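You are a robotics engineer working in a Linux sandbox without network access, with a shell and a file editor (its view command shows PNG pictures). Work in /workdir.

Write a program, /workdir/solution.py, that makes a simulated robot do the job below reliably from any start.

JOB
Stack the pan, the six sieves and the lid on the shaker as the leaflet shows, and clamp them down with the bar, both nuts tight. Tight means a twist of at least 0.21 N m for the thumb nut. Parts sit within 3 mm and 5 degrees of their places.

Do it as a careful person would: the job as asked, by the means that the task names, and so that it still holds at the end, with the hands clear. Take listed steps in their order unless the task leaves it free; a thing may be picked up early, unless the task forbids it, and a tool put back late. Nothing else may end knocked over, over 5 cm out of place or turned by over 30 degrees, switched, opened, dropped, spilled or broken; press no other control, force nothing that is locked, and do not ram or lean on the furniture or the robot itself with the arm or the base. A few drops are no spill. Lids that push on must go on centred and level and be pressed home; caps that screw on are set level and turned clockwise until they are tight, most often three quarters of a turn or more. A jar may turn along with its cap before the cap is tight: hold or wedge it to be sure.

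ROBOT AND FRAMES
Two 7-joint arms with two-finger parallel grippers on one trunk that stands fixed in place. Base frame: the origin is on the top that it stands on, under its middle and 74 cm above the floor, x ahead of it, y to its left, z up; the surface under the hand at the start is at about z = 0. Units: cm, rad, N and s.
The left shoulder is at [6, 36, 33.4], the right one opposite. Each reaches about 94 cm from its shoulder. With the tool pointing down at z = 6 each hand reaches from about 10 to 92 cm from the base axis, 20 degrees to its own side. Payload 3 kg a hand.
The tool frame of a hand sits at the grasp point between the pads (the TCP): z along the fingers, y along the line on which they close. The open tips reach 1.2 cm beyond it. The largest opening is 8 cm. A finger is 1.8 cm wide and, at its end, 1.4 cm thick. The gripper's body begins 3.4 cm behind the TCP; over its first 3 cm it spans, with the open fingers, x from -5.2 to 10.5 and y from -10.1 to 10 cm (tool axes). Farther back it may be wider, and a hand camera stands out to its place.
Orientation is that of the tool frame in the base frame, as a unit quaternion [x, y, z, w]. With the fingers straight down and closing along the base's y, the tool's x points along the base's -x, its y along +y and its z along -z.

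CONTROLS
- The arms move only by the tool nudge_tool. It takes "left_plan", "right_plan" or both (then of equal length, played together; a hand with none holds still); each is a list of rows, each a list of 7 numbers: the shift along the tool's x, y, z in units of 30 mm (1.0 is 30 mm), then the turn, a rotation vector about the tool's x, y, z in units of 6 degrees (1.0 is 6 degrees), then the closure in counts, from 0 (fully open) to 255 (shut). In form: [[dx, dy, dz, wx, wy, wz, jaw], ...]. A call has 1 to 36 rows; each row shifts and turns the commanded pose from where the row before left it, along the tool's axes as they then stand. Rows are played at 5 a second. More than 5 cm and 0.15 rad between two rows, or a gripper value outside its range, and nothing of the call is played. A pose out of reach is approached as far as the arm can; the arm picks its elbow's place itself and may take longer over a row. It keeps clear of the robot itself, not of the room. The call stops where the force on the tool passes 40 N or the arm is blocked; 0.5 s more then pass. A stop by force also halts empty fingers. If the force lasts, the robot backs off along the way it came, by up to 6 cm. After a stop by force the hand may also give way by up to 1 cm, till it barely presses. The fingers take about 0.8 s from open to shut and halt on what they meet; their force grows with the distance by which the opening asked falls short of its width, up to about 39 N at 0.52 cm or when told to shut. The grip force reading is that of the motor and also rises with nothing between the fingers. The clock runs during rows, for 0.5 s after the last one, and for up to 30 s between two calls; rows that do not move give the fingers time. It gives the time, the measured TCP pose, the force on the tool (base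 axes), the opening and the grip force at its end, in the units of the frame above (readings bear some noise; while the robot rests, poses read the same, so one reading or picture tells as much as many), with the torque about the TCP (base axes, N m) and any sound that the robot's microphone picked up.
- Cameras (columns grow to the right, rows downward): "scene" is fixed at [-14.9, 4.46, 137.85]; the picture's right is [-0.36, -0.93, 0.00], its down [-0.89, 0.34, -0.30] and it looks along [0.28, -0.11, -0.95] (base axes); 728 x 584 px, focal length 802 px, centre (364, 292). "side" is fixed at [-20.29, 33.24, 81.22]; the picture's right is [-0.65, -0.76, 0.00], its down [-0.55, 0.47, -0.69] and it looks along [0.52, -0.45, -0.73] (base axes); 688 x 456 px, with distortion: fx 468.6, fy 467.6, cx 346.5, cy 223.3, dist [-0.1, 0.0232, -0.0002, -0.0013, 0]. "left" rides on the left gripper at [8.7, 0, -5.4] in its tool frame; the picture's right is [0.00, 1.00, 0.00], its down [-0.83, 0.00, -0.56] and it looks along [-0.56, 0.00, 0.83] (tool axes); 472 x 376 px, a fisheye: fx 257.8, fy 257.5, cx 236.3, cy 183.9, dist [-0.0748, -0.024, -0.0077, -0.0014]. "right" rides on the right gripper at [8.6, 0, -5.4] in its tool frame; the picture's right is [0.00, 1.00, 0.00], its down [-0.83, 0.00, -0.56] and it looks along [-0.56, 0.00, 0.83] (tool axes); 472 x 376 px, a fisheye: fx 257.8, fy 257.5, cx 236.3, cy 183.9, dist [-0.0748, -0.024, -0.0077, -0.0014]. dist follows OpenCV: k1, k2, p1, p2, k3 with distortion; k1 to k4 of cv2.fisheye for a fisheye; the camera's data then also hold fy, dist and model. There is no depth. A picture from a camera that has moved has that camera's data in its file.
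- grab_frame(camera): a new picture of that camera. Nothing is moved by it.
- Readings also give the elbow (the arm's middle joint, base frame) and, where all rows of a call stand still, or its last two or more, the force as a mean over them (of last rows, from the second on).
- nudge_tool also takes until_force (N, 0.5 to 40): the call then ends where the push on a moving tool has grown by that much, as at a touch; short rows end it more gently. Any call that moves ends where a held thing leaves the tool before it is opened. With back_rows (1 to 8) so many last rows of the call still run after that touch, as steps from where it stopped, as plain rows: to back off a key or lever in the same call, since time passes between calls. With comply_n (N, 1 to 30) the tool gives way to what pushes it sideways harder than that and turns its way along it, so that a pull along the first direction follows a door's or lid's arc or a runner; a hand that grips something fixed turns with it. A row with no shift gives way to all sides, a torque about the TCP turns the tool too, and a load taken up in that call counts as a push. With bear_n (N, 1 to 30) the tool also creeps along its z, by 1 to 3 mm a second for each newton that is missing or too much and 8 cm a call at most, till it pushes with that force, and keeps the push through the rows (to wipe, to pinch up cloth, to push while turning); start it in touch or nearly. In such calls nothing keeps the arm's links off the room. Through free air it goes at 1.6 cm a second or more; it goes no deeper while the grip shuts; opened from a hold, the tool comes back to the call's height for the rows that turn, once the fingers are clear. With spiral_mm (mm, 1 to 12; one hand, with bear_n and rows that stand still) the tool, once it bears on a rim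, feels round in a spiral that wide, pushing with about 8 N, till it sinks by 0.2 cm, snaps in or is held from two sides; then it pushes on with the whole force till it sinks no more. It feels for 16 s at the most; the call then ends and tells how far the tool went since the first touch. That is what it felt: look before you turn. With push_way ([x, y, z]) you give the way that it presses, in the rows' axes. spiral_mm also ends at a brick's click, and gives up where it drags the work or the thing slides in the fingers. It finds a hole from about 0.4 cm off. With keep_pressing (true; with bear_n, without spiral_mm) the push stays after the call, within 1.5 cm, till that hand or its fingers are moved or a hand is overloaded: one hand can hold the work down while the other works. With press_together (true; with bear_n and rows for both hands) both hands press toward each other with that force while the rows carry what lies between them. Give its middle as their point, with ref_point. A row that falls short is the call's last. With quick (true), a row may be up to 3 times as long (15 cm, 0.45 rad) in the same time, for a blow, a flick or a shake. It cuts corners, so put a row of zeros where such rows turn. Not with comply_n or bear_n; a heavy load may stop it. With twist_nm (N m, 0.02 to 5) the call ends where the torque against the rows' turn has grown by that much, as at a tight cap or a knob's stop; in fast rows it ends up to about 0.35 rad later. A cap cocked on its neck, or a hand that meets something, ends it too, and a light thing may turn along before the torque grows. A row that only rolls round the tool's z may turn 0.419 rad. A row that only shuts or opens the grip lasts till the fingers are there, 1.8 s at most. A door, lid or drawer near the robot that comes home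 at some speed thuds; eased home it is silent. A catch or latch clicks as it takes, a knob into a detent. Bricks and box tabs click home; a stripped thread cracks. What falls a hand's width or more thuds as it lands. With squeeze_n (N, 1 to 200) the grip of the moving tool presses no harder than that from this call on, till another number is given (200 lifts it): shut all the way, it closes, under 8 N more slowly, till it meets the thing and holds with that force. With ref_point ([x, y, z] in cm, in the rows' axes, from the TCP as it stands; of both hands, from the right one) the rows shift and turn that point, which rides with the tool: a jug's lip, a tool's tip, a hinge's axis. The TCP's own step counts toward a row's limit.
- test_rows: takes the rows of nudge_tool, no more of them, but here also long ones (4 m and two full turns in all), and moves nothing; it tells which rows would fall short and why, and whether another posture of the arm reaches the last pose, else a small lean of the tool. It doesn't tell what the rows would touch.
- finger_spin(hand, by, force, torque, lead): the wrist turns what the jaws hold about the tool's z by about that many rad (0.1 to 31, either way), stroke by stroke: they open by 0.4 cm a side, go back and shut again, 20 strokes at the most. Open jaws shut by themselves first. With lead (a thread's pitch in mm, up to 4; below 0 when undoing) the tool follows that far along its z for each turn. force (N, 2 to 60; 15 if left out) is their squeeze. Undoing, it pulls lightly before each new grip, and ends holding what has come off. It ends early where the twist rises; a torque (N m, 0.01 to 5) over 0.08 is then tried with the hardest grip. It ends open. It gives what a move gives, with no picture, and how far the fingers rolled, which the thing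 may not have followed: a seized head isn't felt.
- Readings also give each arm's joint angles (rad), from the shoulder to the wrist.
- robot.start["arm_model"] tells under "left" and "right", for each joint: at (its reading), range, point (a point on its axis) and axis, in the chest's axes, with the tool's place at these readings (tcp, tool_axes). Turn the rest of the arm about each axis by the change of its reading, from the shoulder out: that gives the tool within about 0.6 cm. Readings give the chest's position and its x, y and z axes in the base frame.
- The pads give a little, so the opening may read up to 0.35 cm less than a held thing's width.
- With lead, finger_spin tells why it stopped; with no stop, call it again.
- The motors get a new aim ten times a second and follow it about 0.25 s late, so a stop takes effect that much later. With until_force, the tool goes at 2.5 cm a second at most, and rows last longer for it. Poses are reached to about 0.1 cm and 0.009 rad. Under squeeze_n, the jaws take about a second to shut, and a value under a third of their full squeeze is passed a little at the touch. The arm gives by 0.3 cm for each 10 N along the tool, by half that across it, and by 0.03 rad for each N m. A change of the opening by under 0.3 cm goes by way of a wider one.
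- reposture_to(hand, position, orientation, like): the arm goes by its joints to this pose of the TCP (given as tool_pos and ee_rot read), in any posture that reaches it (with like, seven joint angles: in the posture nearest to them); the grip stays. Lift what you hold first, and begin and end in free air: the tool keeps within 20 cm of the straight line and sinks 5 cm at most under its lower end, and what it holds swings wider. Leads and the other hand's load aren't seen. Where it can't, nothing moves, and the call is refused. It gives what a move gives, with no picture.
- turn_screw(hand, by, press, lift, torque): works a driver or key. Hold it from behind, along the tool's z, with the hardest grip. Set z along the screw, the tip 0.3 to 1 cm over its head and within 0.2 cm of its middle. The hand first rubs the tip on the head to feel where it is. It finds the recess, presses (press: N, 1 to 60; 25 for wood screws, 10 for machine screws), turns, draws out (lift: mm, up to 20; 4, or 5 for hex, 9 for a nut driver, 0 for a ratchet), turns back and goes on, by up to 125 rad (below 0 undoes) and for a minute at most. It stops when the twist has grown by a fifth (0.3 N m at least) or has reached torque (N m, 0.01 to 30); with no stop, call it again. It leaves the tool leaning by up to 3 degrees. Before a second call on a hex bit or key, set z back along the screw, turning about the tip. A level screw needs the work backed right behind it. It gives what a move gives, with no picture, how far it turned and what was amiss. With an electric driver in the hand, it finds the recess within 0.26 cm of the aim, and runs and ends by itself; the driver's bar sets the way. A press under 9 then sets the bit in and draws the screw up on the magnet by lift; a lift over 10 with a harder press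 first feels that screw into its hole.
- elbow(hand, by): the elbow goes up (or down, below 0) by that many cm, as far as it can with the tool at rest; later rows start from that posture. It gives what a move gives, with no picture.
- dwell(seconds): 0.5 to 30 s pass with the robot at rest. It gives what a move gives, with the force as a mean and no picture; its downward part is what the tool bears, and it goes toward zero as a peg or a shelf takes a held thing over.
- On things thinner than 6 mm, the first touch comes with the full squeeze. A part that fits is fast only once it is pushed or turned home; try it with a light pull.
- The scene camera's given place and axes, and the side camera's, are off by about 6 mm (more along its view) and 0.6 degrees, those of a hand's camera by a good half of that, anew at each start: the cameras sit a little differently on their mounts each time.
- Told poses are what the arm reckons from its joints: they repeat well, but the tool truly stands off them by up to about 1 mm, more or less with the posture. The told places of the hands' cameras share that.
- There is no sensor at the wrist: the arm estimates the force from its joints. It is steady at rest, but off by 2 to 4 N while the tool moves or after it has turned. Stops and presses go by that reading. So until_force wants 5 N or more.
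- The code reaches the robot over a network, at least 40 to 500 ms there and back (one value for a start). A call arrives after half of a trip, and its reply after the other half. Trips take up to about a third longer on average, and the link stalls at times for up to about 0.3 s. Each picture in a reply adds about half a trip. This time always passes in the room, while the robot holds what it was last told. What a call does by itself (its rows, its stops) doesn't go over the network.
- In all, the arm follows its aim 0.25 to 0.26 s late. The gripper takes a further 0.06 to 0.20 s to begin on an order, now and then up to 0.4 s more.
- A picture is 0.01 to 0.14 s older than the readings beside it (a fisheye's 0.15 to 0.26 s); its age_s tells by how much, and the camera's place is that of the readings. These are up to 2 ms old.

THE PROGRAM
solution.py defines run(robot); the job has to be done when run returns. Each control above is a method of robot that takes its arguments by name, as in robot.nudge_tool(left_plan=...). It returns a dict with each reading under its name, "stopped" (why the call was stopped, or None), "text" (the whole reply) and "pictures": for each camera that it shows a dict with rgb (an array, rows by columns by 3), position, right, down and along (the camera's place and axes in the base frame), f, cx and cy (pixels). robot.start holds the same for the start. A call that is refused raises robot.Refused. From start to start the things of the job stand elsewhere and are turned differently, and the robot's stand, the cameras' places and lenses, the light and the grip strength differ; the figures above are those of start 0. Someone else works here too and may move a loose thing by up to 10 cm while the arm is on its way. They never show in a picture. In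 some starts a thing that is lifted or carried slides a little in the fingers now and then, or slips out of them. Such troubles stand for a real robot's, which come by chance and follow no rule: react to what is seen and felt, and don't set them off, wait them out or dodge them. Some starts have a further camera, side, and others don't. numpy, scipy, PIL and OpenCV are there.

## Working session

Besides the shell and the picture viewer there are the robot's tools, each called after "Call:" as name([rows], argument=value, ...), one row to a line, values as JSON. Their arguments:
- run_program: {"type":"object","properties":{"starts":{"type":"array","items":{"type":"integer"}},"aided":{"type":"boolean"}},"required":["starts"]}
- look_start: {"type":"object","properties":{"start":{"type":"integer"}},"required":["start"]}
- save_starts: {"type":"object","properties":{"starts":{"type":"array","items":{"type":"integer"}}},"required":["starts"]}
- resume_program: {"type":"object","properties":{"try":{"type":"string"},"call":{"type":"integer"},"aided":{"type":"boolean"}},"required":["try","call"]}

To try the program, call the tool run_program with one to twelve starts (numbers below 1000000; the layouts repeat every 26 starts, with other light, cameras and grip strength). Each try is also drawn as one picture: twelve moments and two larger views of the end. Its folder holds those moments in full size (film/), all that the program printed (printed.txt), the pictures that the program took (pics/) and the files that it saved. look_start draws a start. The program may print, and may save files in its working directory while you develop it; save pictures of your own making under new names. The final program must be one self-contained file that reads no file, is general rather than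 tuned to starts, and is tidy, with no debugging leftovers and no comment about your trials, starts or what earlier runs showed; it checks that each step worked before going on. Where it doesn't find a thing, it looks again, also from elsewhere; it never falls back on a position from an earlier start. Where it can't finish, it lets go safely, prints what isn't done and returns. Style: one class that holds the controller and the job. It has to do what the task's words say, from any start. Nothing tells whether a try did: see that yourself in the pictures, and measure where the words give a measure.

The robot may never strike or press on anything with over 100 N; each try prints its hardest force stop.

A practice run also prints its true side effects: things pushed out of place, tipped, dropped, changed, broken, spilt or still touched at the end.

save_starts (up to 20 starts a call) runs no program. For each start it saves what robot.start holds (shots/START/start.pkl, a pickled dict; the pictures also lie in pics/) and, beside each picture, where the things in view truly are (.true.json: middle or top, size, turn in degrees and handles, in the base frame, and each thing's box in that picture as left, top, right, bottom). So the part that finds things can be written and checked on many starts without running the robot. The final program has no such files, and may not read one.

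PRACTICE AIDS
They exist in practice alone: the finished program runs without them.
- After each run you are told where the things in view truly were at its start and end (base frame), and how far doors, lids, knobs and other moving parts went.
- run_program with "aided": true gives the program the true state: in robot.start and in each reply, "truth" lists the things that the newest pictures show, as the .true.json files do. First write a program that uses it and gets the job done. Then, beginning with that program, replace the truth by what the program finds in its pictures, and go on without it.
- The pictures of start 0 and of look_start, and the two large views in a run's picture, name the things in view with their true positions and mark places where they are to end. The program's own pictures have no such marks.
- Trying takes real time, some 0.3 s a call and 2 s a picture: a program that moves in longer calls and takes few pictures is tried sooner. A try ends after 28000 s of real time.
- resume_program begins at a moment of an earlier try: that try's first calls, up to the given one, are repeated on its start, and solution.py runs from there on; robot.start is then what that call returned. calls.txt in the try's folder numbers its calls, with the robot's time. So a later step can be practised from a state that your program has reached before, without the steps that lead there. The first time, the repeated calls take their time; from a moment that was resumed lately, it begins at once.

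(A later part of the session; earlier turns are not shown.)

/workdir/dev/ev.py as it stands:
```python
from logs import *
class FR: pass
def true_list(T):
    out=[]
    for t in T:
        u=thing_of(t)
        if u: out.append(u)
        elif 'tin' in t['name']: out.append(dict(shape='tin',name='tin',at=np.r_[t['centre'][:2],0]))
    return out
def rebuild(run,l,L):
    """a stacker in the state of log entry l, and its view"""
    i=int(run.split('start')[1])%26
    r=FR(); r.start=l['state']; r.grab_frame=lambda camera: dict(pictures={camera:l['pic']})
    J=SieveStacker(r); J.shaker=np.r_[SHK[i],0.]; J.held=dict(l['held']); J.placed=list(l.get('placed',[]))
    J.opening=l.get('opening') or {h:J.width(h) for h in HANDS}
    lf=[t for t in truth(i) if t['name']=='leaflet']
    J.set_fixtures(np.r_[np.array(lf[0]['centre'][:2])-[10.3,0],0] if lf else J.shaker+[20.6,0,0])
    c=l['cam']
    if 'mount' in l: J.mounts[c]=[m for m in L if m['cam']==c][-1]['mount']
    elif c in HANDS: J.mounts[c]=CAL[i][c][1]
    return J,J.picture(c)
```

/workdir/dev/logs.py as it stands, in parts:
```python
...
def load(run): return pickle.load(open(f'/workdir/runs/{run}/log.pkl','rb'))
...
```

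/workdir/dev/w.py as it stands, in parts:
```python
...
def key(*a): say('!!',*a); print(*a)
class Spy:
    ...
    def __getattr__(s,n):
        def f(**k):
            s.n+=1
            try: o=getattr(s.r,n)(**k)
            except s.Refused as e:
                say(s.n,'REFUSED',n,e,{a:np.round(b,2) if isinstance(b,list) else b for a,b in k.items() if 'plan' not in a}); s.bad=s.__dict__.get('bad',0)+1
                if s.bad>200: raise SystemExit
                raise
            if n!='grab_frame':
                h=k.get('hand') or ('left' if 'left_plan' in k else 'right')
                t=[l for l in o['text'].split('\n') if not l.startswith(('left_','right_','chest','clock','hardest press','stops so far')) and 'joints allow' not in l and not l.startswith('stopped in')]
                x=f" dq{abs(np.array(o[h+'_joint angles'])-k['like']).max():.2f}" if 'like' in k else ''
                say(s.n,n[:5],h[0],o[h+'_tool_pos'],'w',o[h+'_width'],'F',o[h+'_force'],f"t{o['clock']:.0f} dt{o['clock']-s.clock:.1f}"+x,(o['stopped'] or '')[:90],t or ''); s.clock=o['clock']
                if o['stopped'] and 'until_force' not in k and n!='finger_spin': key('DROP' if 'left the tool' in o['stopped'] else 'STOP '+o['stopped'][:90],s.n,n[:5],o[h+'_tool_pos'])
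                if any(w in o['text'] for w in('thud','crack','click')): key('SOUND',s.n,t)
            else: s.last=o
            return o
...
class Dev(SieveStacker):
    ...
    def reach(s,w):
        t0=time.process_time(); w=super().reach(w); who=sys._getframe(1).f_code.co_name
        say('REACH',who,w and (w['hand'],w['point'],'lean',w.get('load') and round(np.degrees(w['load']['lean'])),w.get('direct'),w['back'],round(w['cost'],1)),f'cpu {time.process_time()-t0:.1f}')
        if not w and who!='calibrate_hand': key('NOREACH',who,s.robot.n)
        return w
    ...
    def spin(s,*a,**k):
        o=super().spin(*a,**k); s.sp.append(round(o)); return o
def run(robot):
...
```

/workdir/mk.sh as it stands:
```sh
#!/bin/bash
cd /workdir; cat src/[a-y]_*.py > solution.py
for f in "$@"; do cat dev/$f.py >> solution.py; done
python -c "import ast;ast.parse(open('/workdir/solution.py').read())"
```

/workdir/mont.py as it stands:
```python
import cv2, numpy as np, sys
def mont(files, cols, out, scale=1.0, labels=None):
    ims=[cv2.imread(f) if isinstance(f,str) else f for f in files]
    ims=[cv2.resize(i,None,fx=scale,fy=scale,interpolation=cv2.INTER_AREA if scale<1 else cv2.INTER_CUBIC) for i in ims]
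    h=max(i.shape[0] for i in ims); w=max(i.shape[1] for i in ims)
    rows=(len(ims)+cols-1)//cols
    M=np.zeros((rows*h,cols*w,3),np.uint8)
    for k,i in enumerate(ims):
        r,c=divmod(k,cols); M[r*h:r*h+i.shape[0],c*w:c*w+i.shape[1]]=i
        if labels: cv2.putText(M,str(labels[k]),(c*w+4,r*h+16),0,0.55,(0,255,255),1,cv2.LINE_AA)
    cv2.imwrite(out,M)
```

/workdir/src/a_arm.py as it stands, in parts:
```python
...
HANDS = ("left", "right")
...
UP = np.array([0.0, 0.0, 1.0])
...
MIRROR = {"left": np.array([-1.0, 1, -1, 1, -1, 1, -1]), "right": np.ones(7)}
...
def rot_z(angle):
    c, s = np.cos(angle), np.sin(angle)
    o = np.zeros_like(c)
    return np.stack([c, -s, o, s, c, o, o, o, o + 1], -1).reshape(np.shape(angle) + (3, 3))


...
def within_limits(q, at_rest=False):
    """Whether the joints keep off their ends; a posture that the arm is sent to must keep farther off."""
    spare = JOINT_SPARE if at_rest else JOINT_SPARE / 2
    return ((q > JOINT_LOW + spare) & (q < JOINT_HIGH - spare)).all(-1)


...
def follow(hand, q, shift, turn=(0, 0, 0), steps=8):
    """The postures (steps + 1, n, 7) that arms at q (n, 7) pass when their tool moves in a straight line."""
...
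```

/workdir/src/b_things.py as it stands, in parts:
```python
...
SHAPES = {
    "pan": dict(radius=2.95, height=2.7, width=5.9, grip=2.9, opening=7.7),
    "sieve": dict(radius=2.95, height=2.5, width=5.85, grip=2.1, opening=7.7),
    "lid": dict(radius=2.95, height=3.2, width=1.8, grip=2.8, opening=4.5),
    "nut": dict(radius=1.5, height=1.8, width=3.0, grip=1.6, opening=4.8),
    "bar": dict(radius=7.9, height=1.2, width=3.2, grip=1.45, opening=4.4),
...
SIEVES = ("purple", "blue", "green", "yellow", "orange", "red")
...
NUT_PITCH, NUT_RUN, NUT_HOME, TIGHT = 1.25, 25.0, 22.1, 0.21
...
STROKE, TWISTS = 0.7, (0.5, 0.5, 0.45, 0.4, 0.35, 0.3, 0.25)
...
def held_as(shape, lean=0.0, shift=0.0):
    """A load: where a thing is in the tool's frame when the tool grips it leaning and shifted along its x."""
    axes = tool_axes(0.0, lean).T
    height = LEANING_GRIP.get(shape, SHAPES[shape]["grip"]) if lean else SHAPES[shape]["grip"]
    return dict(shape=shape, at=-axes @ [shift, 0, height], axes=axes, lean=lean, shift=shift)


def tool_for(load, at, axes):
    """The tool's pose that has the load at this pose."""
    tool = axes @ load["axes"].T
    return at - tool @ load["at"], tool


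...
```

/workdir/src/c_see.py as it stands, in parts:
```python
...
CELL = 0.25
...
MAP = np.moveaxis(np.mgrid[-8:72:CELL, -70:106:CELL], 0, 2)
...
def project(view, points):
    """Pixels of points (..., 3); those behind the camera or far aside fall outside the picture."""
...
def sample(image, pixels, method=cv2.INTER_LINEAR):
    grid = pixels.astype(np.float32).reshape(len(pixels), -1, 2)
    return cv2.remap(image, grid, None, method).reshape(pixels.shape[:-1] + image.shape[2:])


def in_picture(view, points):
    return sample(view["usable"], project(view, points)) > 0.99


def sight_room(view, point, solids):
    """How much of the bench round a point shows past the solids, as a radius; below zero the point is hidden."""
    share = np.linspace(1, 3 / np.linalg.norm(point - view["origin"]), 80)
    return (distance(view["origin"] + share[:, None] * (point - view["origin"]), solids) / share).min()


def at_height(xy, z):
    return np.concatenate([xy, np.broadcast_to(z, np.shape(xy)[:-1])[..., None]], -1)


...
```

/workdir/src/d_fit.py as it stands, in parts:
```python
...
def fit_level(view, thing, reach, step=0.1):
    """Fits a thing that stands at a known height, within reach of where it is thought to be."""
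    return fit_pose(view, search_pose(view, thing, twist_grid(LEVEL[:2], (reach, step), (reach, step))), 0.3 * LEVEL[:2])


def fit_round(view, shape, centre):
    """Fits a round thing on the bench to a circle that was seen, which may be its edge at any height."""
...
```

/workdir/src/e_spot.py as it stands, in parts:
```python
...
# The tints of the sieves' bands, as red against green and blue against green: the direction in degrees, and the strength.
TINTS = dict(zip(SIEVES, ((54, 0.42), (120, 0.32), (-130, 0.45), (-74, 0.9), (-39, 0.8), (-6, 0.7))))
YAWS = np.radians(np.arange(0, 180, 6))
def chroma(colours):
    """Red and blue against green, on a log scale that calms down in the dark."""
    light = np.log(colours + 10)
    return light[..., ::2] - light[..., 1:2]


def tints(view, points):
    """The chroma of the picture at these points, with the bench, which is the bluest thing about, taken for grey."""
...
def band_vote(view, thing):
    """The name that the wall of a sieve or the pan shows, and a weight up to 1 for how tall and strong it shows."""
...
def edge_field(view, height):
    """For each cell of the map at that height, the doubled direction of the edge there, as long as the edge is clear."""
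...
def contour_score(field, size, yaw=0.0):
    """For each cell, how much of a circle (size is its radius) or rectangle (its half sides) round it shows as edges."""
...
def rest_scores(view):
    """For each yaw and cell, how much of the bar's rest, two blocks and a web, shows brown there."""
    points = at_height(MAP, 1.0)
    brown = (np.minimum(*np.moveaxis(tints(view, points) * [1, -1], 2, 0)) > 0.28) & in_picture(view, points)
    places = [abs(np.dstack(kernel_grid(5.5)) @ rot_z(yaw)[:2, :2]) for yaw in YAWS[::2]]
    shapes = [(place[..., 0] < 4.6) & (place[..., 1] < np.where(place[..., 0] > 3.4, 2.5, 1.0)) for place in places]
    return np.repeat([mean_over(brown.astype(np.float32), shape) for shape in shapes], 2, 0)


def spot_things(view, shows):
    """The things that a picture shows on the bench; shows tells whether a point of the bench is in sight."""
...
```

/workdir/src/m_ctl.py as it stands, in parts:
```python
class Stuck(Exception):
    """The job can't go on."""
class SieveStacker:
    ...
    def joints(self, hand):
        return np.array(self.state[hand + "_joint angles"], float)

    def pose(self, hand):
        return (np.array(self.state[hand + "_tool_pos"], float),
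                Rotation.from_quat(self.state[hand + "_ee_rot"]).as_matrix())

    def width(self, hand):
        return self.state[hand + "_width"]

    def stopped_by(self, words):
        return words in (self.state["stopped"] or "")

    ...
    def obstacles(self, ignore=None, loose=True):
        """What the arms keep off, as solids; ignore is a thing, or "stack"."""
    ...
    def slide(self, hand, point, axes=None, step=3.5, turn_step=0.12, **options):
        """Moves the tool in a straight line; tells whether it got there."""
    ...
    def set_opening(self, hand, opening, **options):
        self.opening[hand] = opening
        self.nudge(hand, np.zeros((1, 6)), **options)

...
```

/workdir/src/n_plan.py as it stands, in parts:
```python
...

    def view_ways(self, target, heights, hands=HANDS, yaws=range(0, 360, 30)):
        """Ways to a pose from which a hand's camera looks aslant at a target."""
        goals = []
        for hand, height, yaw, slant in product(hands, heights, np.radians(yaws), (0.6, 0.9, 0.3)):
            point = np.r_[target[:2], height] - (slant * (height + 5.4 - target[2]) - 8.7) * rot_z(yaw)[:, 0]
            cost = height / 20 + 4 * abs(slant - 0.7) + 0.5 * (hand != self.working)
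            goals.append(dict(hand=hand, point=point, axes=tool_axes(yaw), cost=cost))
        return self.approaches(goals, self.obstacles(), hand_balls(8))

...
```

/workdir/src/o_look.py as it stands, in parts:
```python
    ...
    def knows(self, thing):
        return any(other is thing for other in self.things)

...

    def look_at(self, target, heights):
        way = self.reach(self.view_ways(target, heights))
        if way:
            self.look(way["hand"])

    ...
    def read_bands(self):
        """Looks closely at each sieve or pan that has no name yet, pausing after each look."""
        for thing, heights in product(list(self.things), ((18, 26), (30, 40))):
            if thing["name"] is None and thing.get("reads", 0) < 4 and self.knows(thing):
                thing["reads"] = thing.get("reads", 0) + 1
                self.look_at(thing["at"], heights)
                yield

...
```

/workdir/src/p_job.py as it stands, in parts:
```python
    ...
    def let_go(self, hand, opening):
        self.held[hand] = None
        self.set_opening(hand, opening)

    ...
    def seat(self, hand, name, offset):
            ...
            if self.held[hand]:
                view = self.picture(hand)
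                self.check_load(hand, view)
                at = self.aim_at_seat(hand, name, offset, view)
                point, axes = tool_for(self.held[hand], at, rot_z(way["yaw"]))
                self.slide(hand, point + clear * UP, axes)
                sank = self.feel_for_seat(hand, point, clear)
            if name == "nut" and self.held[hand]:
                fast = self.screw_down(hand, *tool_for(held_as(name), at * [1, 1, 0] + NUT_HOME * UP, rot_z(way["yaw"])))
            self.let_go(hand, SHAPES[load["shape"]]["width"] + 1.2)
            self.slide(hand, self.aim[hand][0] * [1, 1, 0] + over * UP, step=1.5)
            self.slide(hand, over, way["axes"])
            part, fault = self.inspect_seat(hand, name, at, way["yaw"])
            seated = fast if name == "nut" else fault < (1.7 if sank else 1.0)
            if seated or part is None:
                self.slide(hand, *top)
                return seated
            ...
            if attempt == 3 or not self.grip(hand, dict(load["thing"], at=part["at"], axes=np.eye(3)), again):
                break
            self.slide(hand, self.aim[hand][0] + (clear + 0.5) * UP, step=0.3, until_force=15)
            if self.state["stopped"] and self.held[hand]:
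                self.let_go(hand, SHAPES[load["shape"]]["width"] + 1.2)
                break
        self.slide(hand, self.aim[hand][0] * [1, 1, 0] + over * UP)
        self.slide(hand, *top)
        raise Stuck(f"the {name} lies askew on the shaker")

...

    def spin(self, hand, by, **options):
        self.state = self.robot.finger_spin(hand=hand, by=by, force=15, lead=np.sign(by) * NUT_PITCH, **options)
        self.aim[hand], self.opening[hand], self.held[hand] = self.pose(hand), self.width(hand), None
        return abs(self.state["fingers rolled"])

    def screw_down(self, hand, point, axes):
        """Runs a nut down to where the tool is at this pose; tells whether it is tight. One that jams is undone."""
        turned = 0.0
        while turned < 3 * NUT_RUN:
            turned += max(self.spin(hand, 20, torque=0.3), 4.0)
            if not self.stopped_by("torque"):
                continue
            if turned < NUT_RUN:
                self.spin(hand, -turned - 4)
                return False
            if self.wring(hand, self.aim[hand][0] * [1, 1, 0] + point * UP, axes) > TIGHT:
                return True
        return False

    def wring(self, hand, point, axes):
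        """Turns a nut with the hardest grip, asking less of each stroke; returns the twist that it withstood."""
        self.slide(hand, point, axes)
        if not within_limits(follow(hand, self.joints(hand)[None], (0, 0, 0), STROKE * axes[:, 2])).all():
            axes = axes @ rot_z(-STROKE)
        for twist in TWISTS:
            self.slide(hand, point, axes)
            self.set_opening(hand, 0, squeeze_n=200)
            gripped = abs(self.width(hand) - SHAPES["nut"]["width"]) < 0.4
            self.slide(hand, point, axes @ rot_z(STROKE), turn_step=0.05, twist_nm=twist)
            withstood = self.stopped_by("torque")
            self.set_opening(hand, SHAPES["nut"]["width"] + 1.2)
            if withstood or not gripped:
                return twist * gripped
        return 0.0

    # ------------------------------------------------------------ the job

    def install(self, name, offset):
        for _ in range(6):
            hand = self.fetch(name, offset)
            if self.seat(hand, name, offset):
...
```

View /workdir/v/show.png

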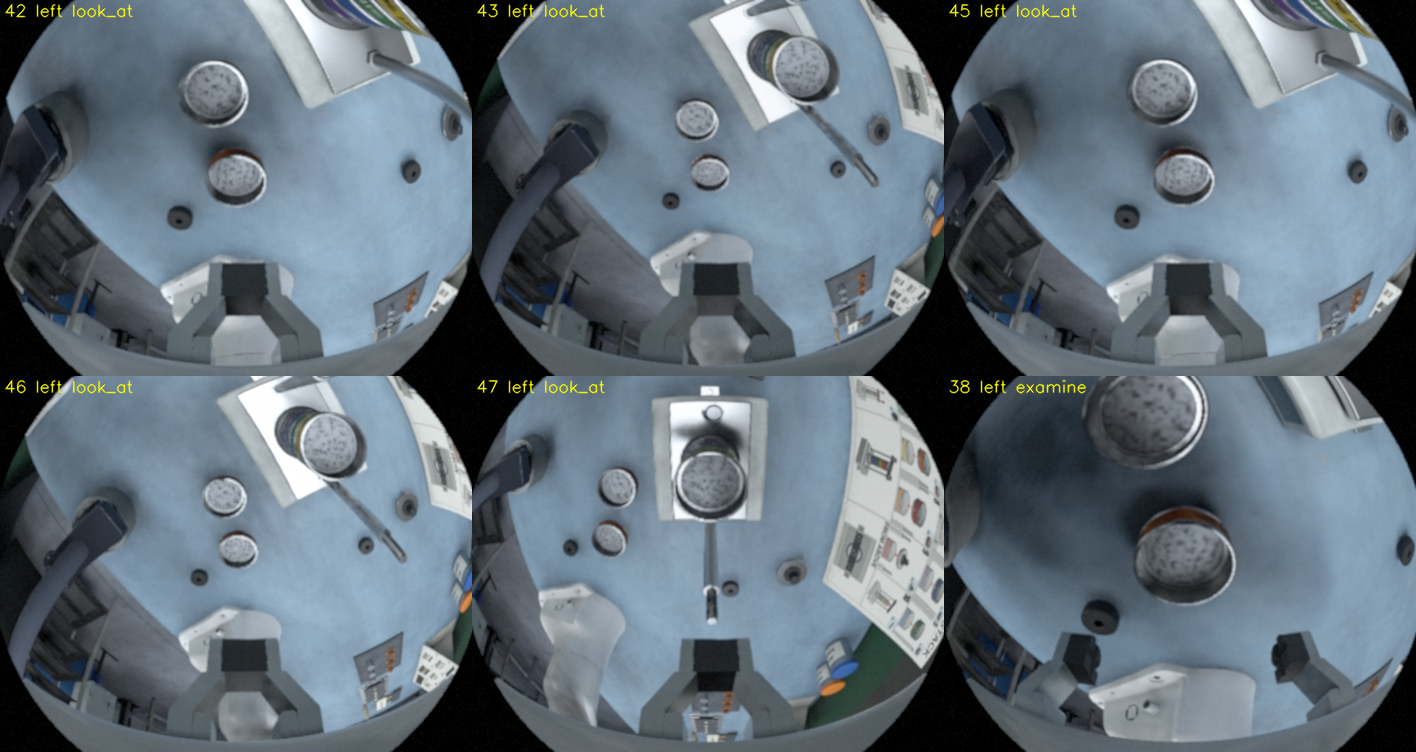

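```bash
cd /workdir/dev; cat lib.py | head -30; cat > c1.py <<'EOF'
from ev import *
run='029_start11'; L=load(run)
for k in (38,42,43,44,45,46,47):
    l=L[k]; J,v=rebuild(run,l,L)
    at=np.array([15.0,-16,1.5]); screens=v['arms']+J.obstacles(loose=False)
    i,j=np.round((at[:2]-MAP[0,0])/CELL).astype(int)
    sc=[contour_score(edge_field(v,2.45),2.85)[i-6:i+7,j-6:j+7].max(),contour_score(edge_field(v,1.2),2.9)[i-6:i+7,j-6:j+7].max()]
    fits=[fit_round(v,s,at*[1,1,0]+2.45*UP) for s in('sieve','pan','lid')]
    t=dict(shape='sieve',at=np.array([15.05,-16,0]),axes=np.eye(3))
    eye=v['origin']-t['at']; wall = t["at"] + 2.92 * rot_z(np.arctan2(eye[1], eye[0]) + np.linspace(-0.8, 0.8, 15))[:, :, 0]
    wall = wall + np.multiply.outer([[0.75], [1.15], [1.45], [1.75], [2.13]], UP)
    c=np.median(tints(v,wall[1:-1]),(0,1))
    print(k,'room',sight_room(v,at,screens).round(2),np.round(sc,2),[round(f['match'],2) for f in fits],band_vote(v,t),c,np.degrees(np.arctan2(c[1],c[0])).round(),[(f['shape'],f['at'],band_vote(v,f)) for f in spot_things(v,lambda a:True) if np.hypot(*(f['at']-at)[:2])<4])
EOF
python c1.py
```

```text
import sys,pickle,time,json,glob
sys.path[:0]=['/workdir']
exec(''.join(open(f).read() for f in sorted(glob.glob('/workdir/src/[a-y]_*.py'))))
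from mont import mont
np.set_printoptions(precision=2,suppress=True,linewidth=170)
def start(i): return pickle.load(open(f'/workdir/shots/{i}/start.pkl','rb'))
def truth(i):
    T=[]
    for j in (i,i+26):
      for f in sorted(glob.glob(f'/workdir/shots/{j}/pics/*.true.json')):
        for t in json.load(open(f))['things']:
            if not any(u['name']==t['name'] and u['centre']==t['centre'] for u in T): T.append(t)
    return T
SHK={0:(31,-8.5),1:(31,1.5),2:(31,-8.5),3:(31,-3.5),4:(31,-3.5),5:(31,-3.5),6:(31,-3.5),7:(31,6.5),8:(31,6.5),9:(31,-3.5),10:(31,6.5),11:(31,-3.5),12:(26,6.5),13:(31,16.5),14:(31,6.5),15:(31,46.5),16:(31,6.5),17:(31,-3.5),18:(31,16.5),19:(31,6.5),20:(31,6.5),21:(31,26.5),22:(26,31.5),23:(31,-3.5),24:(31,-8.5),25:(26,1.5)}
38 room 7.21 [0.81 0.67] [0.64, 0.45, 0.4] ('orange', np.float32(0.6731478)) [ 0.62 -0.37] -31.0 [('sieve', array([ 15.11, -16.04,   0.  ]), ('orange', np.float32(0.6670031)))]
42 room 8.73 [0.81 0.76] [0.63, 0.62, 0.4] ('orange', np.float64(0.30008354152529243)) [ 0.53 -0.28] -28.0 [('sieve', array([ 15.03, -16.11,   0.  ]), ('orange', np.float64(0.24390524527968613)))]
43 room 9.12 [0.8  0.78] [0.58, 0.46, 0.4] ('orange', np.float64(0.050013692396836784)) [ 0.27 -0.12] -24.0 [('sieve', array([ 15.22, -16.05,   0.  ]), ('red', np.float64(0.06130634446180941)))]
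44 room 9.46 [0.8  0.79] [0.52, 0.53, 0.43] ('red', np.float64(0.0427037231486702)) [ 0.24 -0.09] -21.0 [('pan', array([ 15.21, -15.63,   0.  ]), (None, 0.0))]
45 room 8.79 [0.82 0.78] [0.66, 0.44, 0.44] ('red', np.float64(0.26596664100691564)) [ 0.46 -0.17] -20.0 [('sieve', array([ 15.08, -16.08,   0.  ]), ('red', np.float64(0.20899935442625464)))]
46 room 9.12 [0.82 0.8 ] [0.54, 0.51, 0.36] ('orange', np.float64(0.06642698211581866)) [ 0.31 -0.13] -23.0 [('sieve', array([ 15.18, -15.95,   0.  ]), ('red', np.float64(0.09335547131639499)))]
47 room 8.28 [0.84 0.82] [0.61, 0.52, 0.37] ('orange', np.float64(0.09967755800033169)) [ 0.37 -0.16] -23.0 [('sieve', array([ 15.2 , -15.98,   0.  ]), ('red', np.float64(0.13074203157915987)))]
```

```bash
cd /workdir/dev; cat > c2.py <<'EOF'
from ev import *
R=[]
for r in sorted(glob.glob('/workdir/runs/02[249]_start*')):
    run=r.split('/')[-1]; L=load(run)
    for k,l in enumerate(L):
        if l['cam']=='scene' or l['tag'] not in('examine','take','look_at','calibrate_hand'): continue
        J,v=rebuild(run,l,L); screens=v['arms']+J.obstacles(loose=False)
        for t in true_list(l['truth']):
            if t['shape'] not in('sieve','pan') or t['at'][2]>0: continue
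            if sight_room(v,t['at']+1.5*UP,screens)<3: continue
            t=fit_level(v,t,0.2)
            eye=v['origin']-t['at']; wall = t["at"] + 2.92 * rot_z(np.arctan2(eye[1], eye[0]) + np.linspace(-0.8, 0.8, 15))[:, :, 0]
            wall = wall + np.multiply.outer([[0.75], [1.15], [1.45], [1.75], [2.13]], UP)
            px=np.linalg.norm(project(v, wall[0, 7]) - project(v, wall[-1, 7]))
            if px<3 or np.hypot(*eye[:2])<6 or not in_picture(v,wall).all(): continue
            points=wall[1:-1]
            spots = at_height(MAP[::6, ::6].reshape(-1, 2), 0.0); spots = spots[in_picture(v, spots)]
            spots = spots[np.argsort(np.linalg.norm(spots - points.reshape(-1, 3).mean(0), axis=1))[:700]]
            colours = sample(v["rgb"], project(v, spots)); blueness = chroma(colours) @ [-1, 1]
            bench = np.median(colours[blueness >= np.median(blueness)], 0) + 1
            R.append(dict(run=run,k=k,tag=l['tag'],name=t['name'],px=px,bench=bench,col=sample(v['rgb'],project(v,points)),dist=np.linalg.norm(eye)))
pickle.dump(R,open('bands.pkl','wb')); print(len(R))
EOF
time python c2.py
```

```text
1259
real	0m56.550s
user	0m55.031s
sys	0m1.049s
```

```bash
cd /workdir/dev; cat > c3.py <<'EOF'
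from lib import *
R=pickle.load(open('bands.pkl','rb'))
def logd(r):
    c=np.median(chroma(r['col']*r['bench'].mean()/r['bench']),(0,1)); return np.degrees(np.arctan2(c[1],c[0])),np.hypot(*c)
def lind(r,g=1):
    c=(r['col']/r['bench'])**g; d=np.median(c[...,::2]-c[...,1:2],(0,1)); return np.degrees(np.arctan2(d[1],d[0])),np.hypot(*d)/np.median(c)
for nm,f in (('log',logd),('lin',lind),('lin2.2',lambda r:lind(r,2.2))):
  print(nm)
  for lo,hi in ((3,5),(5,7),(7,10),(10,99)):
    s=f'  px{lo}-{hi}'
    for n in ('yellow','orange','red','purple','blue','green','pan'):
        a=np.array([f(r) for r in R if r['name']==n and lo<=r['px']<hi])
        if n=='pan': s+=f" pan str<{np.percentile(a[:,1],98):.2f}"; continue
        b=a[a[:,1]>.2]
        s+=f" | {n[:3]} {len(b)}/{len(a)} {np.percentile(b[:,0],[2,50,98]).round().astype(int)}"
    print(s)
EOF
python c3.py
```

```text
log
  px3-5 | yel 113/113 [-76 -71 -63] | ora 136/137 [-42 -32 -21] | red 127/130 [-11  -5   1] | pur 82/96 [32 48 65] | blu 66/102 [109 119 130] | gre 84/99 [-141 -130 -112] pan str<0.06
  px5-7 | yel 26/26 [-78 -73 -69] | ora 32/32 [-46 -34 -22] | red 29/29 [-8 -4  0] | pur 12/13 [42 52 59] | blu 21/25 [112 121 133] | gre 27/27 [-140 -132 -120] pan str<0.05
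  px7-10 | yel 26/26 [-77 -76 -73] | ora 31/31 [-46 -42 -31] | red 30/30 [-8 -5  0] | pur 32/32 [42 52 61] | blu 23/25 [118 125 132] | gre 24/24 [-147 -132 -119] pan str<0.08
  px10-99 | yel 24/24 [-79 -76 -73] | ora 20/21 [-49 -43 -31] | red 34/34 [-7 -4 -2] | pur 18/18 [40 52 61] | blu 13/13 [113 123 131] | gre 20/21 [-140 -135 -122] pan str<0.05
lin
  px3-5 | yel 113/113 [-68 -61 -55] | ora 137/137 [-28 -23 -17] | red 129/130 [-8 -3  0] | pur 90/96 [25 48 74] | blu 80/102 [103 114 122] | gre 91/99 [-140 -129 -109] pan str<0.06
  px5-7 | yel 26/26 [-72 -62 -59] | ora 32/32 [-27 -25 -18] | red 29/29 [-5 -3  0] | pur 13/13 [38 50 59] | blu 23/25 [110 116 124] | gre 27/27 [-138 -131 -121] pan str<0.06
  px7-10 | yel 26/26 [-70 -64 -62] | ora 31/31 [-28 -25 -22] | red 30/30 [-5 -3  0] | pur 32/32 [35 50 60] | blu 24/25 [111 118 122] | gre 24/24 [-143 -131 -117] pan str<0.10
  px10-99 | yel 24/24 [-72 -66 -60] | ora 20/21 [-29 -26 -19] | red 34/34 [-4 -2 -1] | pur 18/18 [37 50 60] | blu 13/13 [110 115 121] | gre 20/21 [-139 -132 -124] pan str<0.06
lin2.2
  px3-5 | yel 113/113 [-57 -46 -41] | ora 137/137 [-19 -13 -10] | red 130/130 [-7 -2  0] | pur 96/96 [21 50 81] | blu 98/102 [ 84 106 112] | gre 99/99 [-139 -128 -106] pan str<0.13
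  px5-7 | yel 26/26 [-62 -45 -41] | ora 32/32 [-15 -11  -9] | red 29/29 [-3 -1  0] | pur 13/13 [40 51 63] | blu 25/25 [102 107 113] | gre 27/27 [-135 -131 -123] pan str<0.13
  px7-10 | yel 26/26 [-55 -46 -40] | ora 31/31 [-14 -11  -9] | red 30/30 [-2 -1  0] | pur 32/32 [37 51 65] | blu 25/25 [ 94 107 111] | gre 24/24 [-136 -130 -116] pan str<0.22
  px10-99 | yel 24/24 [-55 -45 -39] | ora 21/21 [-19 -10  -8] | red 34/34 [-2 -1  0] | pur 18/18 [34 51 64] | blu 13/13 [100 106 111] | gre 21/21 [-136 -131  -60] pan str<0.11
```

```bash
cd /workdir/dev; cat >> c3.py <<'EOF'
print()
def l2(r):
    c=r['col']*r['bench'].mean()/r['bench']+10; d=np.median((c[...,::2]-c[...,1:2])/c.mean(-1,keepdims=True),(0,1)); return np.degrees(np.arctan2(d[1],d[0])),np.hypot(*d)
for lo,hi in ((3,5),(5,7),(7,10),(10,99)):
  for n in ('purple','blue','green','yellow','orange','red','pan'):
    a=np.array([l2(r) for r in R if r['name']==n and lo<=r['px']<hi]); b=a[a[:,1]>.2]
    print(lo,n,len(a),len(b),np.percentile(b[:,0],[0,2,50,98,100]).round() if len(b) else '',np.percentile(a[:,1],[0,5,50,95,100]))
EOF
python c3.py | tail -28
```

```text
3 purple 96 82 [27. 31. 48. 74. 81.] [0.1  0.14 0.28 0.42 0.49]
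3 blue 102 68 [106. 107. 115. 124. 128.] [0.06 0.1  0.23 0.35 0.45]
3 green 99 84 [-141. -140. -130. -113. -110.] [0.12 0.15 0.32 0.48 0.57]
3 yellow 113 113 [-71. -69. -61. -56. -55.] [0.29 0.41 0.6  0.72 0.78]
3 orange 137 137 [-27. -27. -23. -17. -15.] [0.2  0.3  0.61 0.85 0.88]
3 red 130 129 [-13.  -9.  -4.   1.   3.] [0.16 0.3  0.58 0.83 0.92]
3 pan 92 0  [0.   0.01 0.03 0.05 0.08]
5 purple 13 12 [41. 42. 53. 61. 61.] [0.19 0.22 0.33 0.45 0.47]
5 blue 25 21 [109. 109. 116. 124. 124.] [0.13 0.17 0.29 0.47 0.49]
5 green 27 27 [-140. -139. -132. -121. -120.] [0.27 0.32 0.45 0.58 0.75]
5 yellow 26 26 [-76. -72. -63. -60. -59.] [0.43 0.53 0.69 0.84 0.85]
5 orange 32 32 [-28. -28. -24. -17. -15.] [0.4  0.43 0.71 0.9  0.98]
5 red 29 29 [-5. -5. -3. -0.  0.] [0.42 0.46 0.69 1.08 1.15]
5 pan 13 0  [0.01 0.01 0.02 0.05 0.06]
7 purple 32 32 [40. 41. 53. 63. 65.] [0.29 0.31 0.44 0.58 0.59]
7 blue 25 24 [107. 110. 118. 123. 124.] [0.09 0.21 0.4  0.55 0.56]
7 green 24 24 [-146. -145. -133. -121. -116.] [0.28 0.4  0.53 0.76 0.81]
7 yellow 26 26 [-71. -70. -65. -62. -61.] [0.65 0.66 0.76 0.88 0.91]
7 orange 31 31 [-29. -29. -26. -22. -21.] [0.6  0.64 0.85 0.98 0.99]
7 red 30 30 [-6. -6. -3.  0.  2.] [0.53 0.65 0.87 1.15 1.28]
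7 pan 23 0  [0.   0.01 0.03 0.07 0.1 ]
10 purple 18 18 [40. 40. 52. 62. 63.] [0.34 0.36 0.4  0.63 0.66]
10 blue 13 13 [109. 110. 117. 123. 123.] [0.26 0.26 0.36 0.58 0.61]
10 green 21 20 [-139. -139. -135. -123. -122.] [0.09 0.41 0.6  0.78 0.84]
10 yellow 24 24 [-73. -72. -66. -60. -60.] [0.7  0.71 0.81 0.89 0.9 ]
10 orange 21 20 [-28. -28. -26. -20. -19.] [0.17 0.61 0.9  1.05 1.1 ]
10 red 34 34 [-5. -4. -2. -1. -1.] [0.61 0.72 0.98 1.32 1.38]
10 pan 3 0  [0.01 0.01 0.04 0.05 0.06]
```

```bash
cd /workdir/dev; cat a1.py; timeout 500 python a1.py 2>&1 | tail -12
```

```text
from logs import *
class FR: pass
def true_list(T):
    out=[]
    for t in T:
        u=thing_of(t)
        if u: out.append(u)
        elif 'tin' in t['name']: out.append(dict(shape='tin',name='tin',at=np.r_[t['centre'][:2],0]))
    return out
for i in (range(46) if len(sys.argv)<2 else map(int,sys.argv[1:])):
    S=start(i); r=FR(); r.start=S; r.grab_frame=lambda camera: dict(pictures=S['pictures'])
    J=SieveStacker(r); t0=time.time(); v=J.picture('scene'); c,ring=find_ring(v); J.shaker=np.r_[ring,0.]
    foot,_=find_leaflet(v,J.shaker); J.set_fixtures(foot); t1=time.time(); J.note(v); t2=time.time()
    T=true_list(truth(i%26)); o=[]; used=set()
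    for t in J.things:
        d=[np.linalg.norm((u['at']-t['at'])[:2]) for u in T]; k=int(np.argmin(d))
        same=lambda a,b: a==b or {a,b}=={'pan','sieve'}
        ks=[k for k in np.argsort(d) if same(T[k]['shape'],t['shape']) and d[k]<3]
        if ks: used.add(ks[0])
        else: o.append(f"FALSE {t['shape']} {t['at'][:2]} {t['match']:.2f} near {T[k]['name']} {d[k]:.1f}")
    screens=v['arms']+J.obstacles(loose=False)
    o+=[f"miss {u['name']} room {sight_room(v,u['at']+1.5*UP,screens):.1f}" for k,u in enumerate(T) if k not in used and in_picture(v,u['at'][None])[0]]
    print(i,len(used),f'{t1-t0:.1f} {t2-t1:.1f}',o)
34 13 0.7 1.7 []
35 11 0.8 1.7 ['FALSE tin [ 64.5  -49.25] 1.00 near pan 21.2', 'FALSE rest [42.25 19.25] 1.00 near bar 9.0']
36 11 0.7 1.6 ['FALSE rest [43.75 31.  ] 1.00 near bar 11.9', 'miss tin room 4.2']
37 12 0.8 1.6 ['miss tin room 4.8']
38 12 0.7 1.6 []
39 12 0.8 1.7 []
40 13 0.7 1.8 []
41 6 0.9 1.4 ['FALSE rest [42.5 71. ] 1.00 near bar 9.3', 'miss purple room -9.0', 'miss yellow room 0.7', 'miss orange room -6.8', 'miss red room 1.1', 'miss lid room -2.2', 'miss bar room -0.0', 'miss tin room 0.0']
42 12 0.9 2.1 ['miss tin room -3.7']
43 12 0.9 2.1 ['FALSE tin [ 65.   -48.25] 1.00 near nut 22.9']
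44 12 0.8 2.0 ['miss tin room -5.3']
45 12 0.9 1.7 ['miss tin room 4.0']
```

```bash
cd /workdir; (cd dev; timeout 280 python a1.py > /tmp/a1_before.txt 2>&1); python - <<'EOF'
p='src/e_spot.py'; s=open(p).read()
s=s.replace("TINTS = dict(zip(SIEVES, ((54, 0.42), (120, 0.32), (-130, 0.45), (-74, 0.9), (-39, 0.8), (-6, 0.7))))",
"TINTS = dict(zip(SIEVES, ((52, 0.4), (117, 0.32), (-133, 0.45), (-64, 0.7), (-24, 0.8), (-2, 0.8))))")
s=s.replace('''    """Red and blue against green, on a log scale that calms down in the dark."""
    light = np.log(colours + 10)
    return light[..., ::2] - light[..., 1:2]
''','''    """Red and blue against green, as shares of the brightness that calm down in the dark."""
    return (colours[..., ::2] - colours[..., 1:2]) / (colours.mean(-1, keepdims=True) + 10)
''')
open(p,'w').write(s)

p='src/o_look.py'; s=open(p).read()
s=s.replace('''    def look_at(self, target, heights):
        way = self.reach(self.view_ways(target, heights))''','''    def look_at(self, target, heights, yaws=range(0, 360, 30)):
        way = self.reach(self.view_ways(target, heights, HANDS, yaws))''')
s=s.replace('''        for thing, heights in product(list(self.things), ((18, 26), (30, 40))):
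            if thing["name"] is None and thing.get("reads", 0) < 4 and self.knows(thing):
                thing["reads"] = thing.get("reads", 0) + 1
                self.look_at(thing["at"], heights)
''','''        for thing, sides in product(list(self.things), ((0, 360), (0, 180), (180, 360))):
            if thing["name"] is None and thing.get("reads", 0) < 5 and self.knows(thing):
                thing["reads"] = thing.get("reads", 0) + 1
                self.look_at(thing["at"], (13, 18, 26, 36), range(*sides, 30))
''')
open(p,'w').write(s)
p='src/n_plan.py'; s=open(p).read()
s=s.replace("def view_ways(self, target, heights, hands=HANDS, yaws=range(0, 360, 30)):","def view_ways(self, target, heights, hands, yaws):")
s=s.replace("cost = height / 20 + 4 * abs(slant - 0.7)","cost = height / 10 + 4 * abs(slant - 0.7)")
open(p,'w').write(s)

p='src/p_job.py'; s=open(p).read()
a=s.index('    def spin('); b=s.index('    # ------------------------------------------------------------ the job')
s=s[:a]+'''    def spin(self, hand, by, **options):
        """Spins a nut with the fingers and rolls the open hand back; returns the turn and whether the nut resisted."""
        wrist, axes = self.joints(hand)[6], self.aim[hand][1]
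        self.state = self.robot.finger_spin(hand=hand, by=by, force=15, lead=np.sign(by) * NUT_PITCH, **options)
        turn, resisted = abs(self.state["fingers rolled"]), self.stopped_by("torque")
        point, rolled = self.aim[hand] = self.pose(hand)
        self.let_go(hand, SHAPES["nut"]["opening"])
        self.slide(hand, point, rolled @ rot_z((wrist - self.joints(hand)[6]) * MIRROR[hand][6] / 2))
        self.slide(hand, point, axes)
        return turn, resisted

    def screw_down(self, hand, height):
        """Runs a nut down till the tool is at that height; tells whether it is tight. One that jams is undone."""
        turned = 0.0
        for _ in range(6):
            turn, resisted = self.spin(hand, 20, torque=0.3)
            turned += turn
            if resisted and turned < NUT_RUN:
                self.spin(hand, -turned - 4)
                break
            if resisted and self.wring(hand, height) > TIGHT:
                return True
        return False

    def wring(self, hand, height):
        """Turns a nut with the hardest grip, asking less of each stroke; returns the twist that it withstood."""
        point, axes = np.r_[self.aim[hand][0][:2], height], self.aim[hand][1]
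        if not within_limits(follow(hand, self.joints(hand)[None], (0, 0, 0), STROKE * axes[:, 2])).all():
            axes = axes @ rot_z(-STROKE)
        for twist in TWISTS:
            self.slide(hand, point, axes)
            self.set_opening(hand, 0, squeeze_n=200)
            gripped = abs(self.width(hand) - SHAPES["nut"]["width"]) < 0.4
            rode_over = gripped and self.slide(hand, point, axes @ rot_z(STROKE), turn_step=0.05, twist_nm=twist)
            withstood = self.stopped_by("torque")
            self.set_opening(hand, SHAPES["nut"]["opening"])
            if not rode_over:
                return twist * withstood
        return 0.0

'''+s[b:]
s=s.replace('''fast = self.screw_down(hand, *tool_for(held_as(name), at * [1, 1, 0] + NUT_HOME * UP, rot_z(way["yaw"])))''','''fast = self.screw_down(hand, NUT_HOME + SHAPES[name]["grip"])''')
s=s.replace('raise Stuck(f"the {name} lies askew on the shaker")','raise Stuck(f"the {name} does not sit right on the shaker")')
open(p,'w').write(s)
p='dev/w.py'; s=open(p).read()
s=s.replace("o=super().spin(*a,**k); s.sp.append(round(o)); return o","o=super().spin(*a,**k); s.sp.append(round(o[0])); return o")
s=s.replace("if o['stopped'] and 'until_force' not in k and n!='finger_spin':","if 'out of reach' in o['text']: key('LIMIT',s.n)\n                if o['stopped'] and 'until_force' not in k and 'twist_nm' not in k and n!='finger_spin':")
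open(p,'w').write(s)
EOF
grep -n "view_ways" src/*.py; (cd dev; timeout 280 python a1.py > /tmp/a1_after.txt 2>&1); diff <(sed 's/ [0-9]\.[0-9] [0-9]\.[0-9] / /' /tmp/a1_before.txt) <(sed 's/ [0-9]\.[0-9] [0-9]\.[0-9] / /' /tmp/a1_after.txt)
```

```text
src/n_plan.py:23:    def view_ways(self, target, heights, hands, yaws):
src/o_look.py:98:            if self.reach(self.view_ways(np.r_[self.shaker[:2], RING_TOP], (32, 40), [hand], (yaw, yaw - 30, yaw + 30))):
src/o_look.py:118:        way = self.reach(self.view_ways(target, heights, HANDS, yaws))
2c2
< 1 11 ['FALSE rest [42.75 24.75] 1.00 near purple 13.1', 'miss tin room 4.2']
---
> 1 11 ['FALSE rest [43.   24.75] 1.00 near purple 13.1', 'miss tin room 4.2']
11c11
< 10 11 ['FALSE rest [43.  29.5] 1.00 near green 12.9', 'miss tin room 5.2']
---
> 10 11 ['FALSE rest [43.25 29.5 ] 1.00 near green 12.8', 'miss tin room 5.2']
16c16
< 15 11 ['FALSE rest [43.25 69.5 ] 1.00 near bar 9.2', 'miss tin room 5.2']
---
> 15 11 ['miss tin room 5.2']
23c23
< 22 10 ['FALSE rest [39.5  59.75] 1.00 near bar 8.6', 'miss red room 0.8']
---
> 22 10 ['miss red room 0.8']
28c28
< 27 11 ['FALSE rest [43.75 26.  ] 1.00 near purple 14.2', 'miss tin room 6.0']
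---
> 27 11 ['FALSE rest [44. 26.] 1.00 near purple 14.1', 'miss tin room 6.0']
37c37
< 36 11 ['FALSE rest [43.75 31.  ] 1.00 near bar 11.9', 'miss tin room 4.2']
---
> 36 11 ['FALSE rest [43.75 30.75] 1.00 near bar 12.1', 'miss tin room 4.2']
42c42
< 41 6 ['FALSE rest [42.5 71. ] 1.00 near bar 9.3', 'miss purple room -9.0', 'miss yellow room 0.7', 'miss orange room -6.8', 'miss red room 1.1', 'miss lid room -2.2', 'miss bar room -0.0', 'miss tin room 0.0']
---
> 41 6 ['FALSE rest [42.75 71.  ] 1.00 near bar 9.5', 'miss purple room -9.0', 'miss yellow room 0.7', 'miss orange room -6.8', 'miss red room 1.1', 'miss lid room -2.2', 'miss bar room -0.0', 'miss tin room 0.0']
```

```bash
cd /workdir; sed -i 's/\* \[1, -1\], 2, 0)) > 0.28)/* [1, -1], 2, 0)) > 0.23)/' src/e_spot.py; grep -n "0.23" src/e_spot.py; (cd dev; timeout 280 python a1.py > /tmp/a1_after.txt 2>&1); diff <(sed 's/ [0-9]\.[0-9] [0-9]\.[0-9] / /' /tmp/a1_before.txt) <(sed 's/ [0-9]\.[0-9] [0-9]\.[0-9] / /' /tmp/a1_after.txt); ./mk.sh w; grep -n "DROP" -B8 -A25 runs/029_start13/moves.txt | cut -c1-170; grep -n "NOTAKE" -B9 runs/029_start9/moves.txt runs/029_start10/moves.txt | cut -c20-220
```

```text
65:    brown = (np.minimum(*np.moveaxis(tints(view, points) * [1, -1], 2, 0)) > 0.23) & in_picture(view, points)
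22c22
< 21 9 ['miss blue room -4.8', 'miss bar room -5.3']
---
> 21 9 ['FALSE rest [40.75 45.75] 1.00 near purple 4.6', 'miss blue room -4.8', 'miss bar room -5.3']
205-EXAMINE True yellow[20.3 58.7] [20.32 58.69  0.  ] TRUE-fit [-0.02 -0.09  0.05] tilt 0
206-129 nudge l [19.74, 61.09, 4.58] w 7.75 F [-5.8, 4.5, -8.0] t235 dt2.5  
207-130 nudge l [20.31, 58.65, 2.11] w 7.75 F [1.1, 0.6, 0.2] t237 dt2.3  
208-131 nudge l [20.32, 58.64, 2.1] w 5.88 F [1.2, 1.5, 0.4] t238 dt1.6  
209-132 nudge l [19.05, 63.49, 7.07] w 5.88 F [0.7, 0.6, 0.1] t240 dt1.5  
210-133 nudge l [18.08, 67.34, 11.04] w 5.88 F [0.5, -0.8, 0.3] t241 dt1.4  
211-TAKE yellow True
212-134 repos l [44.53, 41.56, 13.98] w 0.82 F [3.2, -2.6, 5.1] t244 dt3.0 dq0.30 stopped (left hand): the held thing left the tool; the commanded pose is now the measure
213:!! DROP 134 repos [44.53, 41.56, 13.98]
214-REACH seat None cpu 0.1
215-!! NOREACH seat 134
216-135 repos l [50.64, 28.61, 50.55] w 0.04 F [5.8, -4.3, 5.1] t247 dt2.4 dq0.01  
217-136 repos l [19.69, 36.01, 73.31] w 0.04 F [3.8, -2.6, 4.7] t249 dt2.4 dq0.00  
218-137 PIC 32 scene searches
219-   note + ['?[38.  59.8]'] - []
220-138 PIC 33 left searches
221-   note + [] - []
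222-139 PIC 34 right searches
223-   note + [] - []
224-140 repos l [45.16, 45.71, 48.68] w 0.04 F [1.2, -1.5, 0.5] t256 dt7.3 dq0.00  
225-141 repos l [40.74, 55.23, 17.99] w 0.04 F [-0.6, 1.9, -0.7] t259 dt2.1 dq0.04  
226-REACH look_at ('left', array([40.69, 55.21, 18.  ]), 'lean', None, None, array([0., 0., 0.]), np.float64(1.9)) cpu 0.1
227-142 PIC 35 left look_at
228-   note + [] - []
229-FIND yellow yellow[38.2 60.2] {None: np.float64(0.0), 'yellow': np.float64(0.5330817699892559)} None
230-143 repos l [38.17, 60.19, 30.07] w 0.04 F [1.7, 0.4, 0.7] t263 dt4.1 dq0.02  
231-REACH fetch ('left', array([38.21, 60.17,  2.1 ]), 'lean', 0, True, array([ 0.,  0., 28.]), np.float64(3.5)) cpu 0.3
232-144 PIC 36 left take
233-   note + [] - []
234-145 nudge l [38.2, 59.98, 9.08] w 7.64 F [0.5, -0.3, 1.5] t266 dt3.6  
235-146 PIC 37 left examine
236-   note + [] - []
237-EXAMINE True yellow[38.2 60.2] [38.17 60.17  0.  ] TRUE-fit [-0.07  0.03  0.05] tilt 0
238-147 nudge l [38.17, 60.17, 5.54] w 7.64 F [0.8, 1.7, 0.9] t269 dt2.6  
es.txt-291-   note + [] - []
es.txt-292-EXAMINE True lid[43.3 -3.9] [43.27 -3.91  0.  ] TRUE-fit [-0.07  0.01  0.  ] tilt 0
es.txt-293-186 nudge r [43.31, -3.89, 6.57] w 4.49 F [-0.4, -0.6, 1.7] t339 dt3.1  
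es.txt-294-187 nudge r [43.33, -3.89, 3.06] w 4.49 F [0.6, 1.3, -1.3] t341 dt2.2  
es.txt-295-188 nudge r [43.34, -3.9, 3.07] w 0.0 F [0.9, 1.6, -1.5] t343 dt1.4  
es.txt-296-189 nudge r [43.34, -3.9, 3.07] w 4.51 F [0.9, 1.9, -0.7] t344 dt1.4  
es.txt-297-190 nudge r [43.22, -3.9, 10.09] w 4.51 F [0.3, 1.1, -1.1] t346 dt1.6  
es.txt-298-191 nudge r [43.21, -4.08, 31.18] w 4.51 F [0.6, 0.4, -0.5] t348 dt2.3  
es.txt-299-TAKE lid False
es.txt:300:!! NOTAKE lid
es.txt-301-FIND lid lid[43.3 -3.9] {} 1
es.txt-302-192 repos r [42.62, -3.64, 34.32] w 4.51 F [0.5, 0.3, -1.1] t351 dt2.6 dq0.09  
es.txt-303-193 repos r [43.3, -3.88, 31.08] w 4.51 F [2.0, 0.8, -1.0] t353 dt2.0 dq0.04  
es.txt-304-REACH fetch ('right', array([43.27, -3.91,  3.1 ]), 'lean', -22, False, array([ 0.,  0., 28.]), np.float64(3.1)) cpu 0.4
es.txt-305-194 PIC 43 right take
es.txt-306-   note + ['lid[46.6  0.3]'] - ['lid[43.3 -3.9]']
es.txt-307-TAKE lid False
es.txt:308:!! NOTAKE lid

es.txt-347-REACH fetch ('left', array([44.21, 28.06,  1.38]), 'lean', 0, True, array([ 0.,  0., 28.]), np.float64(3.8)) cpu 0.6
es.txt-348-221 PIC 48 left take
es.txt-349-   note + [] - []
es.txt-350-222 nudge l [44.25, 28.02, 8.38] w 4.4 F [-0.8, -1.1, 0.5] t407 dt3.8  
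es.txt-351-223 PIC 49 left examine
es.txt-352-   note + [] - []
es.txt-353-EXAMINE True bar[44.2 28.1] [44.19 28.08 -0.01] TRUE-fit [ 0.02 -0.09  0.01] tilt 0
es.txt-354-224 nudge l [44.14, 28.08, 29.33] w 4.4 F [-0.7, -0.3, -1.5] t411 dt4.0  
es.txt-355-TAKE bar False
es.txt:356:!! NOTAKE bar

es.txt-362-227 nudge l [42.15, 28.4, 8.45] w 4.4 F [-0.7, -0.4, 0.8] t416 dt4.0  
es.txt-363-228 PIC 51 left examine
es.txt-364-   note + [] - []
es.txt-365-EXAMINE True bar[44.2 28.1] [44.21 28.09 -0.04] TRUE-fit [-0.01 -0.1   0.04] tilt 0
es.txt-366-229 nudge l [42.23, 28.41, 4.87] w 4.4 F [-1.5, -1.5, 0.3] t419 dt3.0  
es.txt-367-230 nudge l [42.22, 28.37, 2.56] w 4.4 F [1.4, 0.2, -0.2] t421 dt2.1 stopped in row 7 (left hand): the force on the tool changed by as much as was asked; the c 
es.txt-368-231 nudge l [42.23, 28.4, 8.42] w 4.4 F [1.9, 0.7, -1.2] t423 dt1.4  
es.txt-369-232 nudge l [42.22, 28.29, 29.36] w 4.4 F [1.6, 2.1, -0.5] t425 dt2.2  
es.txt-370-TAKE bar False
es.txt:371:!! NOTAKE bar

es.txt-375-REACH fetch ('left', array([46.19, 27.79,  1.42]), 'lean', 0, True, array([ 0.,  0., 28.]), np.float64(5.6)) cpu 0.2
es.txt-376-235 PIC 52 left take
es.txt-377-   note + [] - []
es.txt-378-236 nudge l [46.11, 27.75, 8.44] w 4.4 F [0.9, 2.9, -0.5] t435 dt3.6  
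es.txt-379-237 PIC 53 left examine
es.txt-380-   note + [] - []
es.txt-381-EXAMINE True bar[44. 28.] [44.05 28.01 -0.03] TRUE-fit [ 0.15 -0.01  0.03] tilt 0
es.txt-382-238 nudge l [46.12, 27.78, 29.45] w 4.4 F [1.2, 4.3, -2.0] t440 dt4.6  
es.txt-383-TAKE bar False
es.txt:384:!! NOTAKE bar

ves.txt-67-   note + [] - []
ves.txt-68-EXAMINE True pan[38.6 -9.6] [38.65 -9.59  0.  ] TRUE-fit [-0.05 -0.21  0.05] tilt 0
ves.txt-69-39 nudge r [38.66, -9.58, 6.38] w 7.71 F [-1.7, -3.2, -0.8] t83 dt2.2  
ves.txt-70-40 nudge r [38.64, -9.6, 2.86] w 7.71 F [0.1, 0.9, 1.5] t85 dt2.2  
ves.txt-71-41 nudge r [38.64, -9.6, 2.85] w 0.0 F [0.8, 1.5, 0.7] t88 dt2.8  
ves.txt-72-42 nudge r [38.64, -9.6, 2.84] w 7.71 F [0.5, 1.5, 0.5] t90 dt1.4  
ves.txt-73-43 nudge r [38.64, -9.64, 9.82] w 7.71 F [-0.9, 3.4, -0.7] t91 dt1.3  
ves.txt-74-44 nudge r [38.46, -9.9, 30.91] w 7.71 F [0.9, 2.8, -1.0] t93 dt2.0  
ves.txt-75-TAKE pan False
ves.txt:76:!! NOTAKE pan
ves.txt-77-FIND pan pan[38.6 -9.6] {None: np.float64(0.0), 'pan': np.float64(0.9898447065669678)} 1
ves.txt-78-45 repos r [38.65, -9.62, 30.94] w 7.71 F [0.8, 1.7, 1.2] t95 dt2.3 dq0.02  
ves.txt-79-REACH fetch ('right', array([38.65, -9.59,  2.9 ]), 'lean', 0, True, array([ 0.,  0., 28.]), np.float64(3.0)) cpu 0.2
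ves.txt-80-46 PIC 15 right take
ves.txt-81-   note + ['?[29.1 -8.6]'] - ['pan[38.6 -9.6]']
ves.txt-82-TAKE pan False
ves.txt:83:!! NOTAKE pan
```

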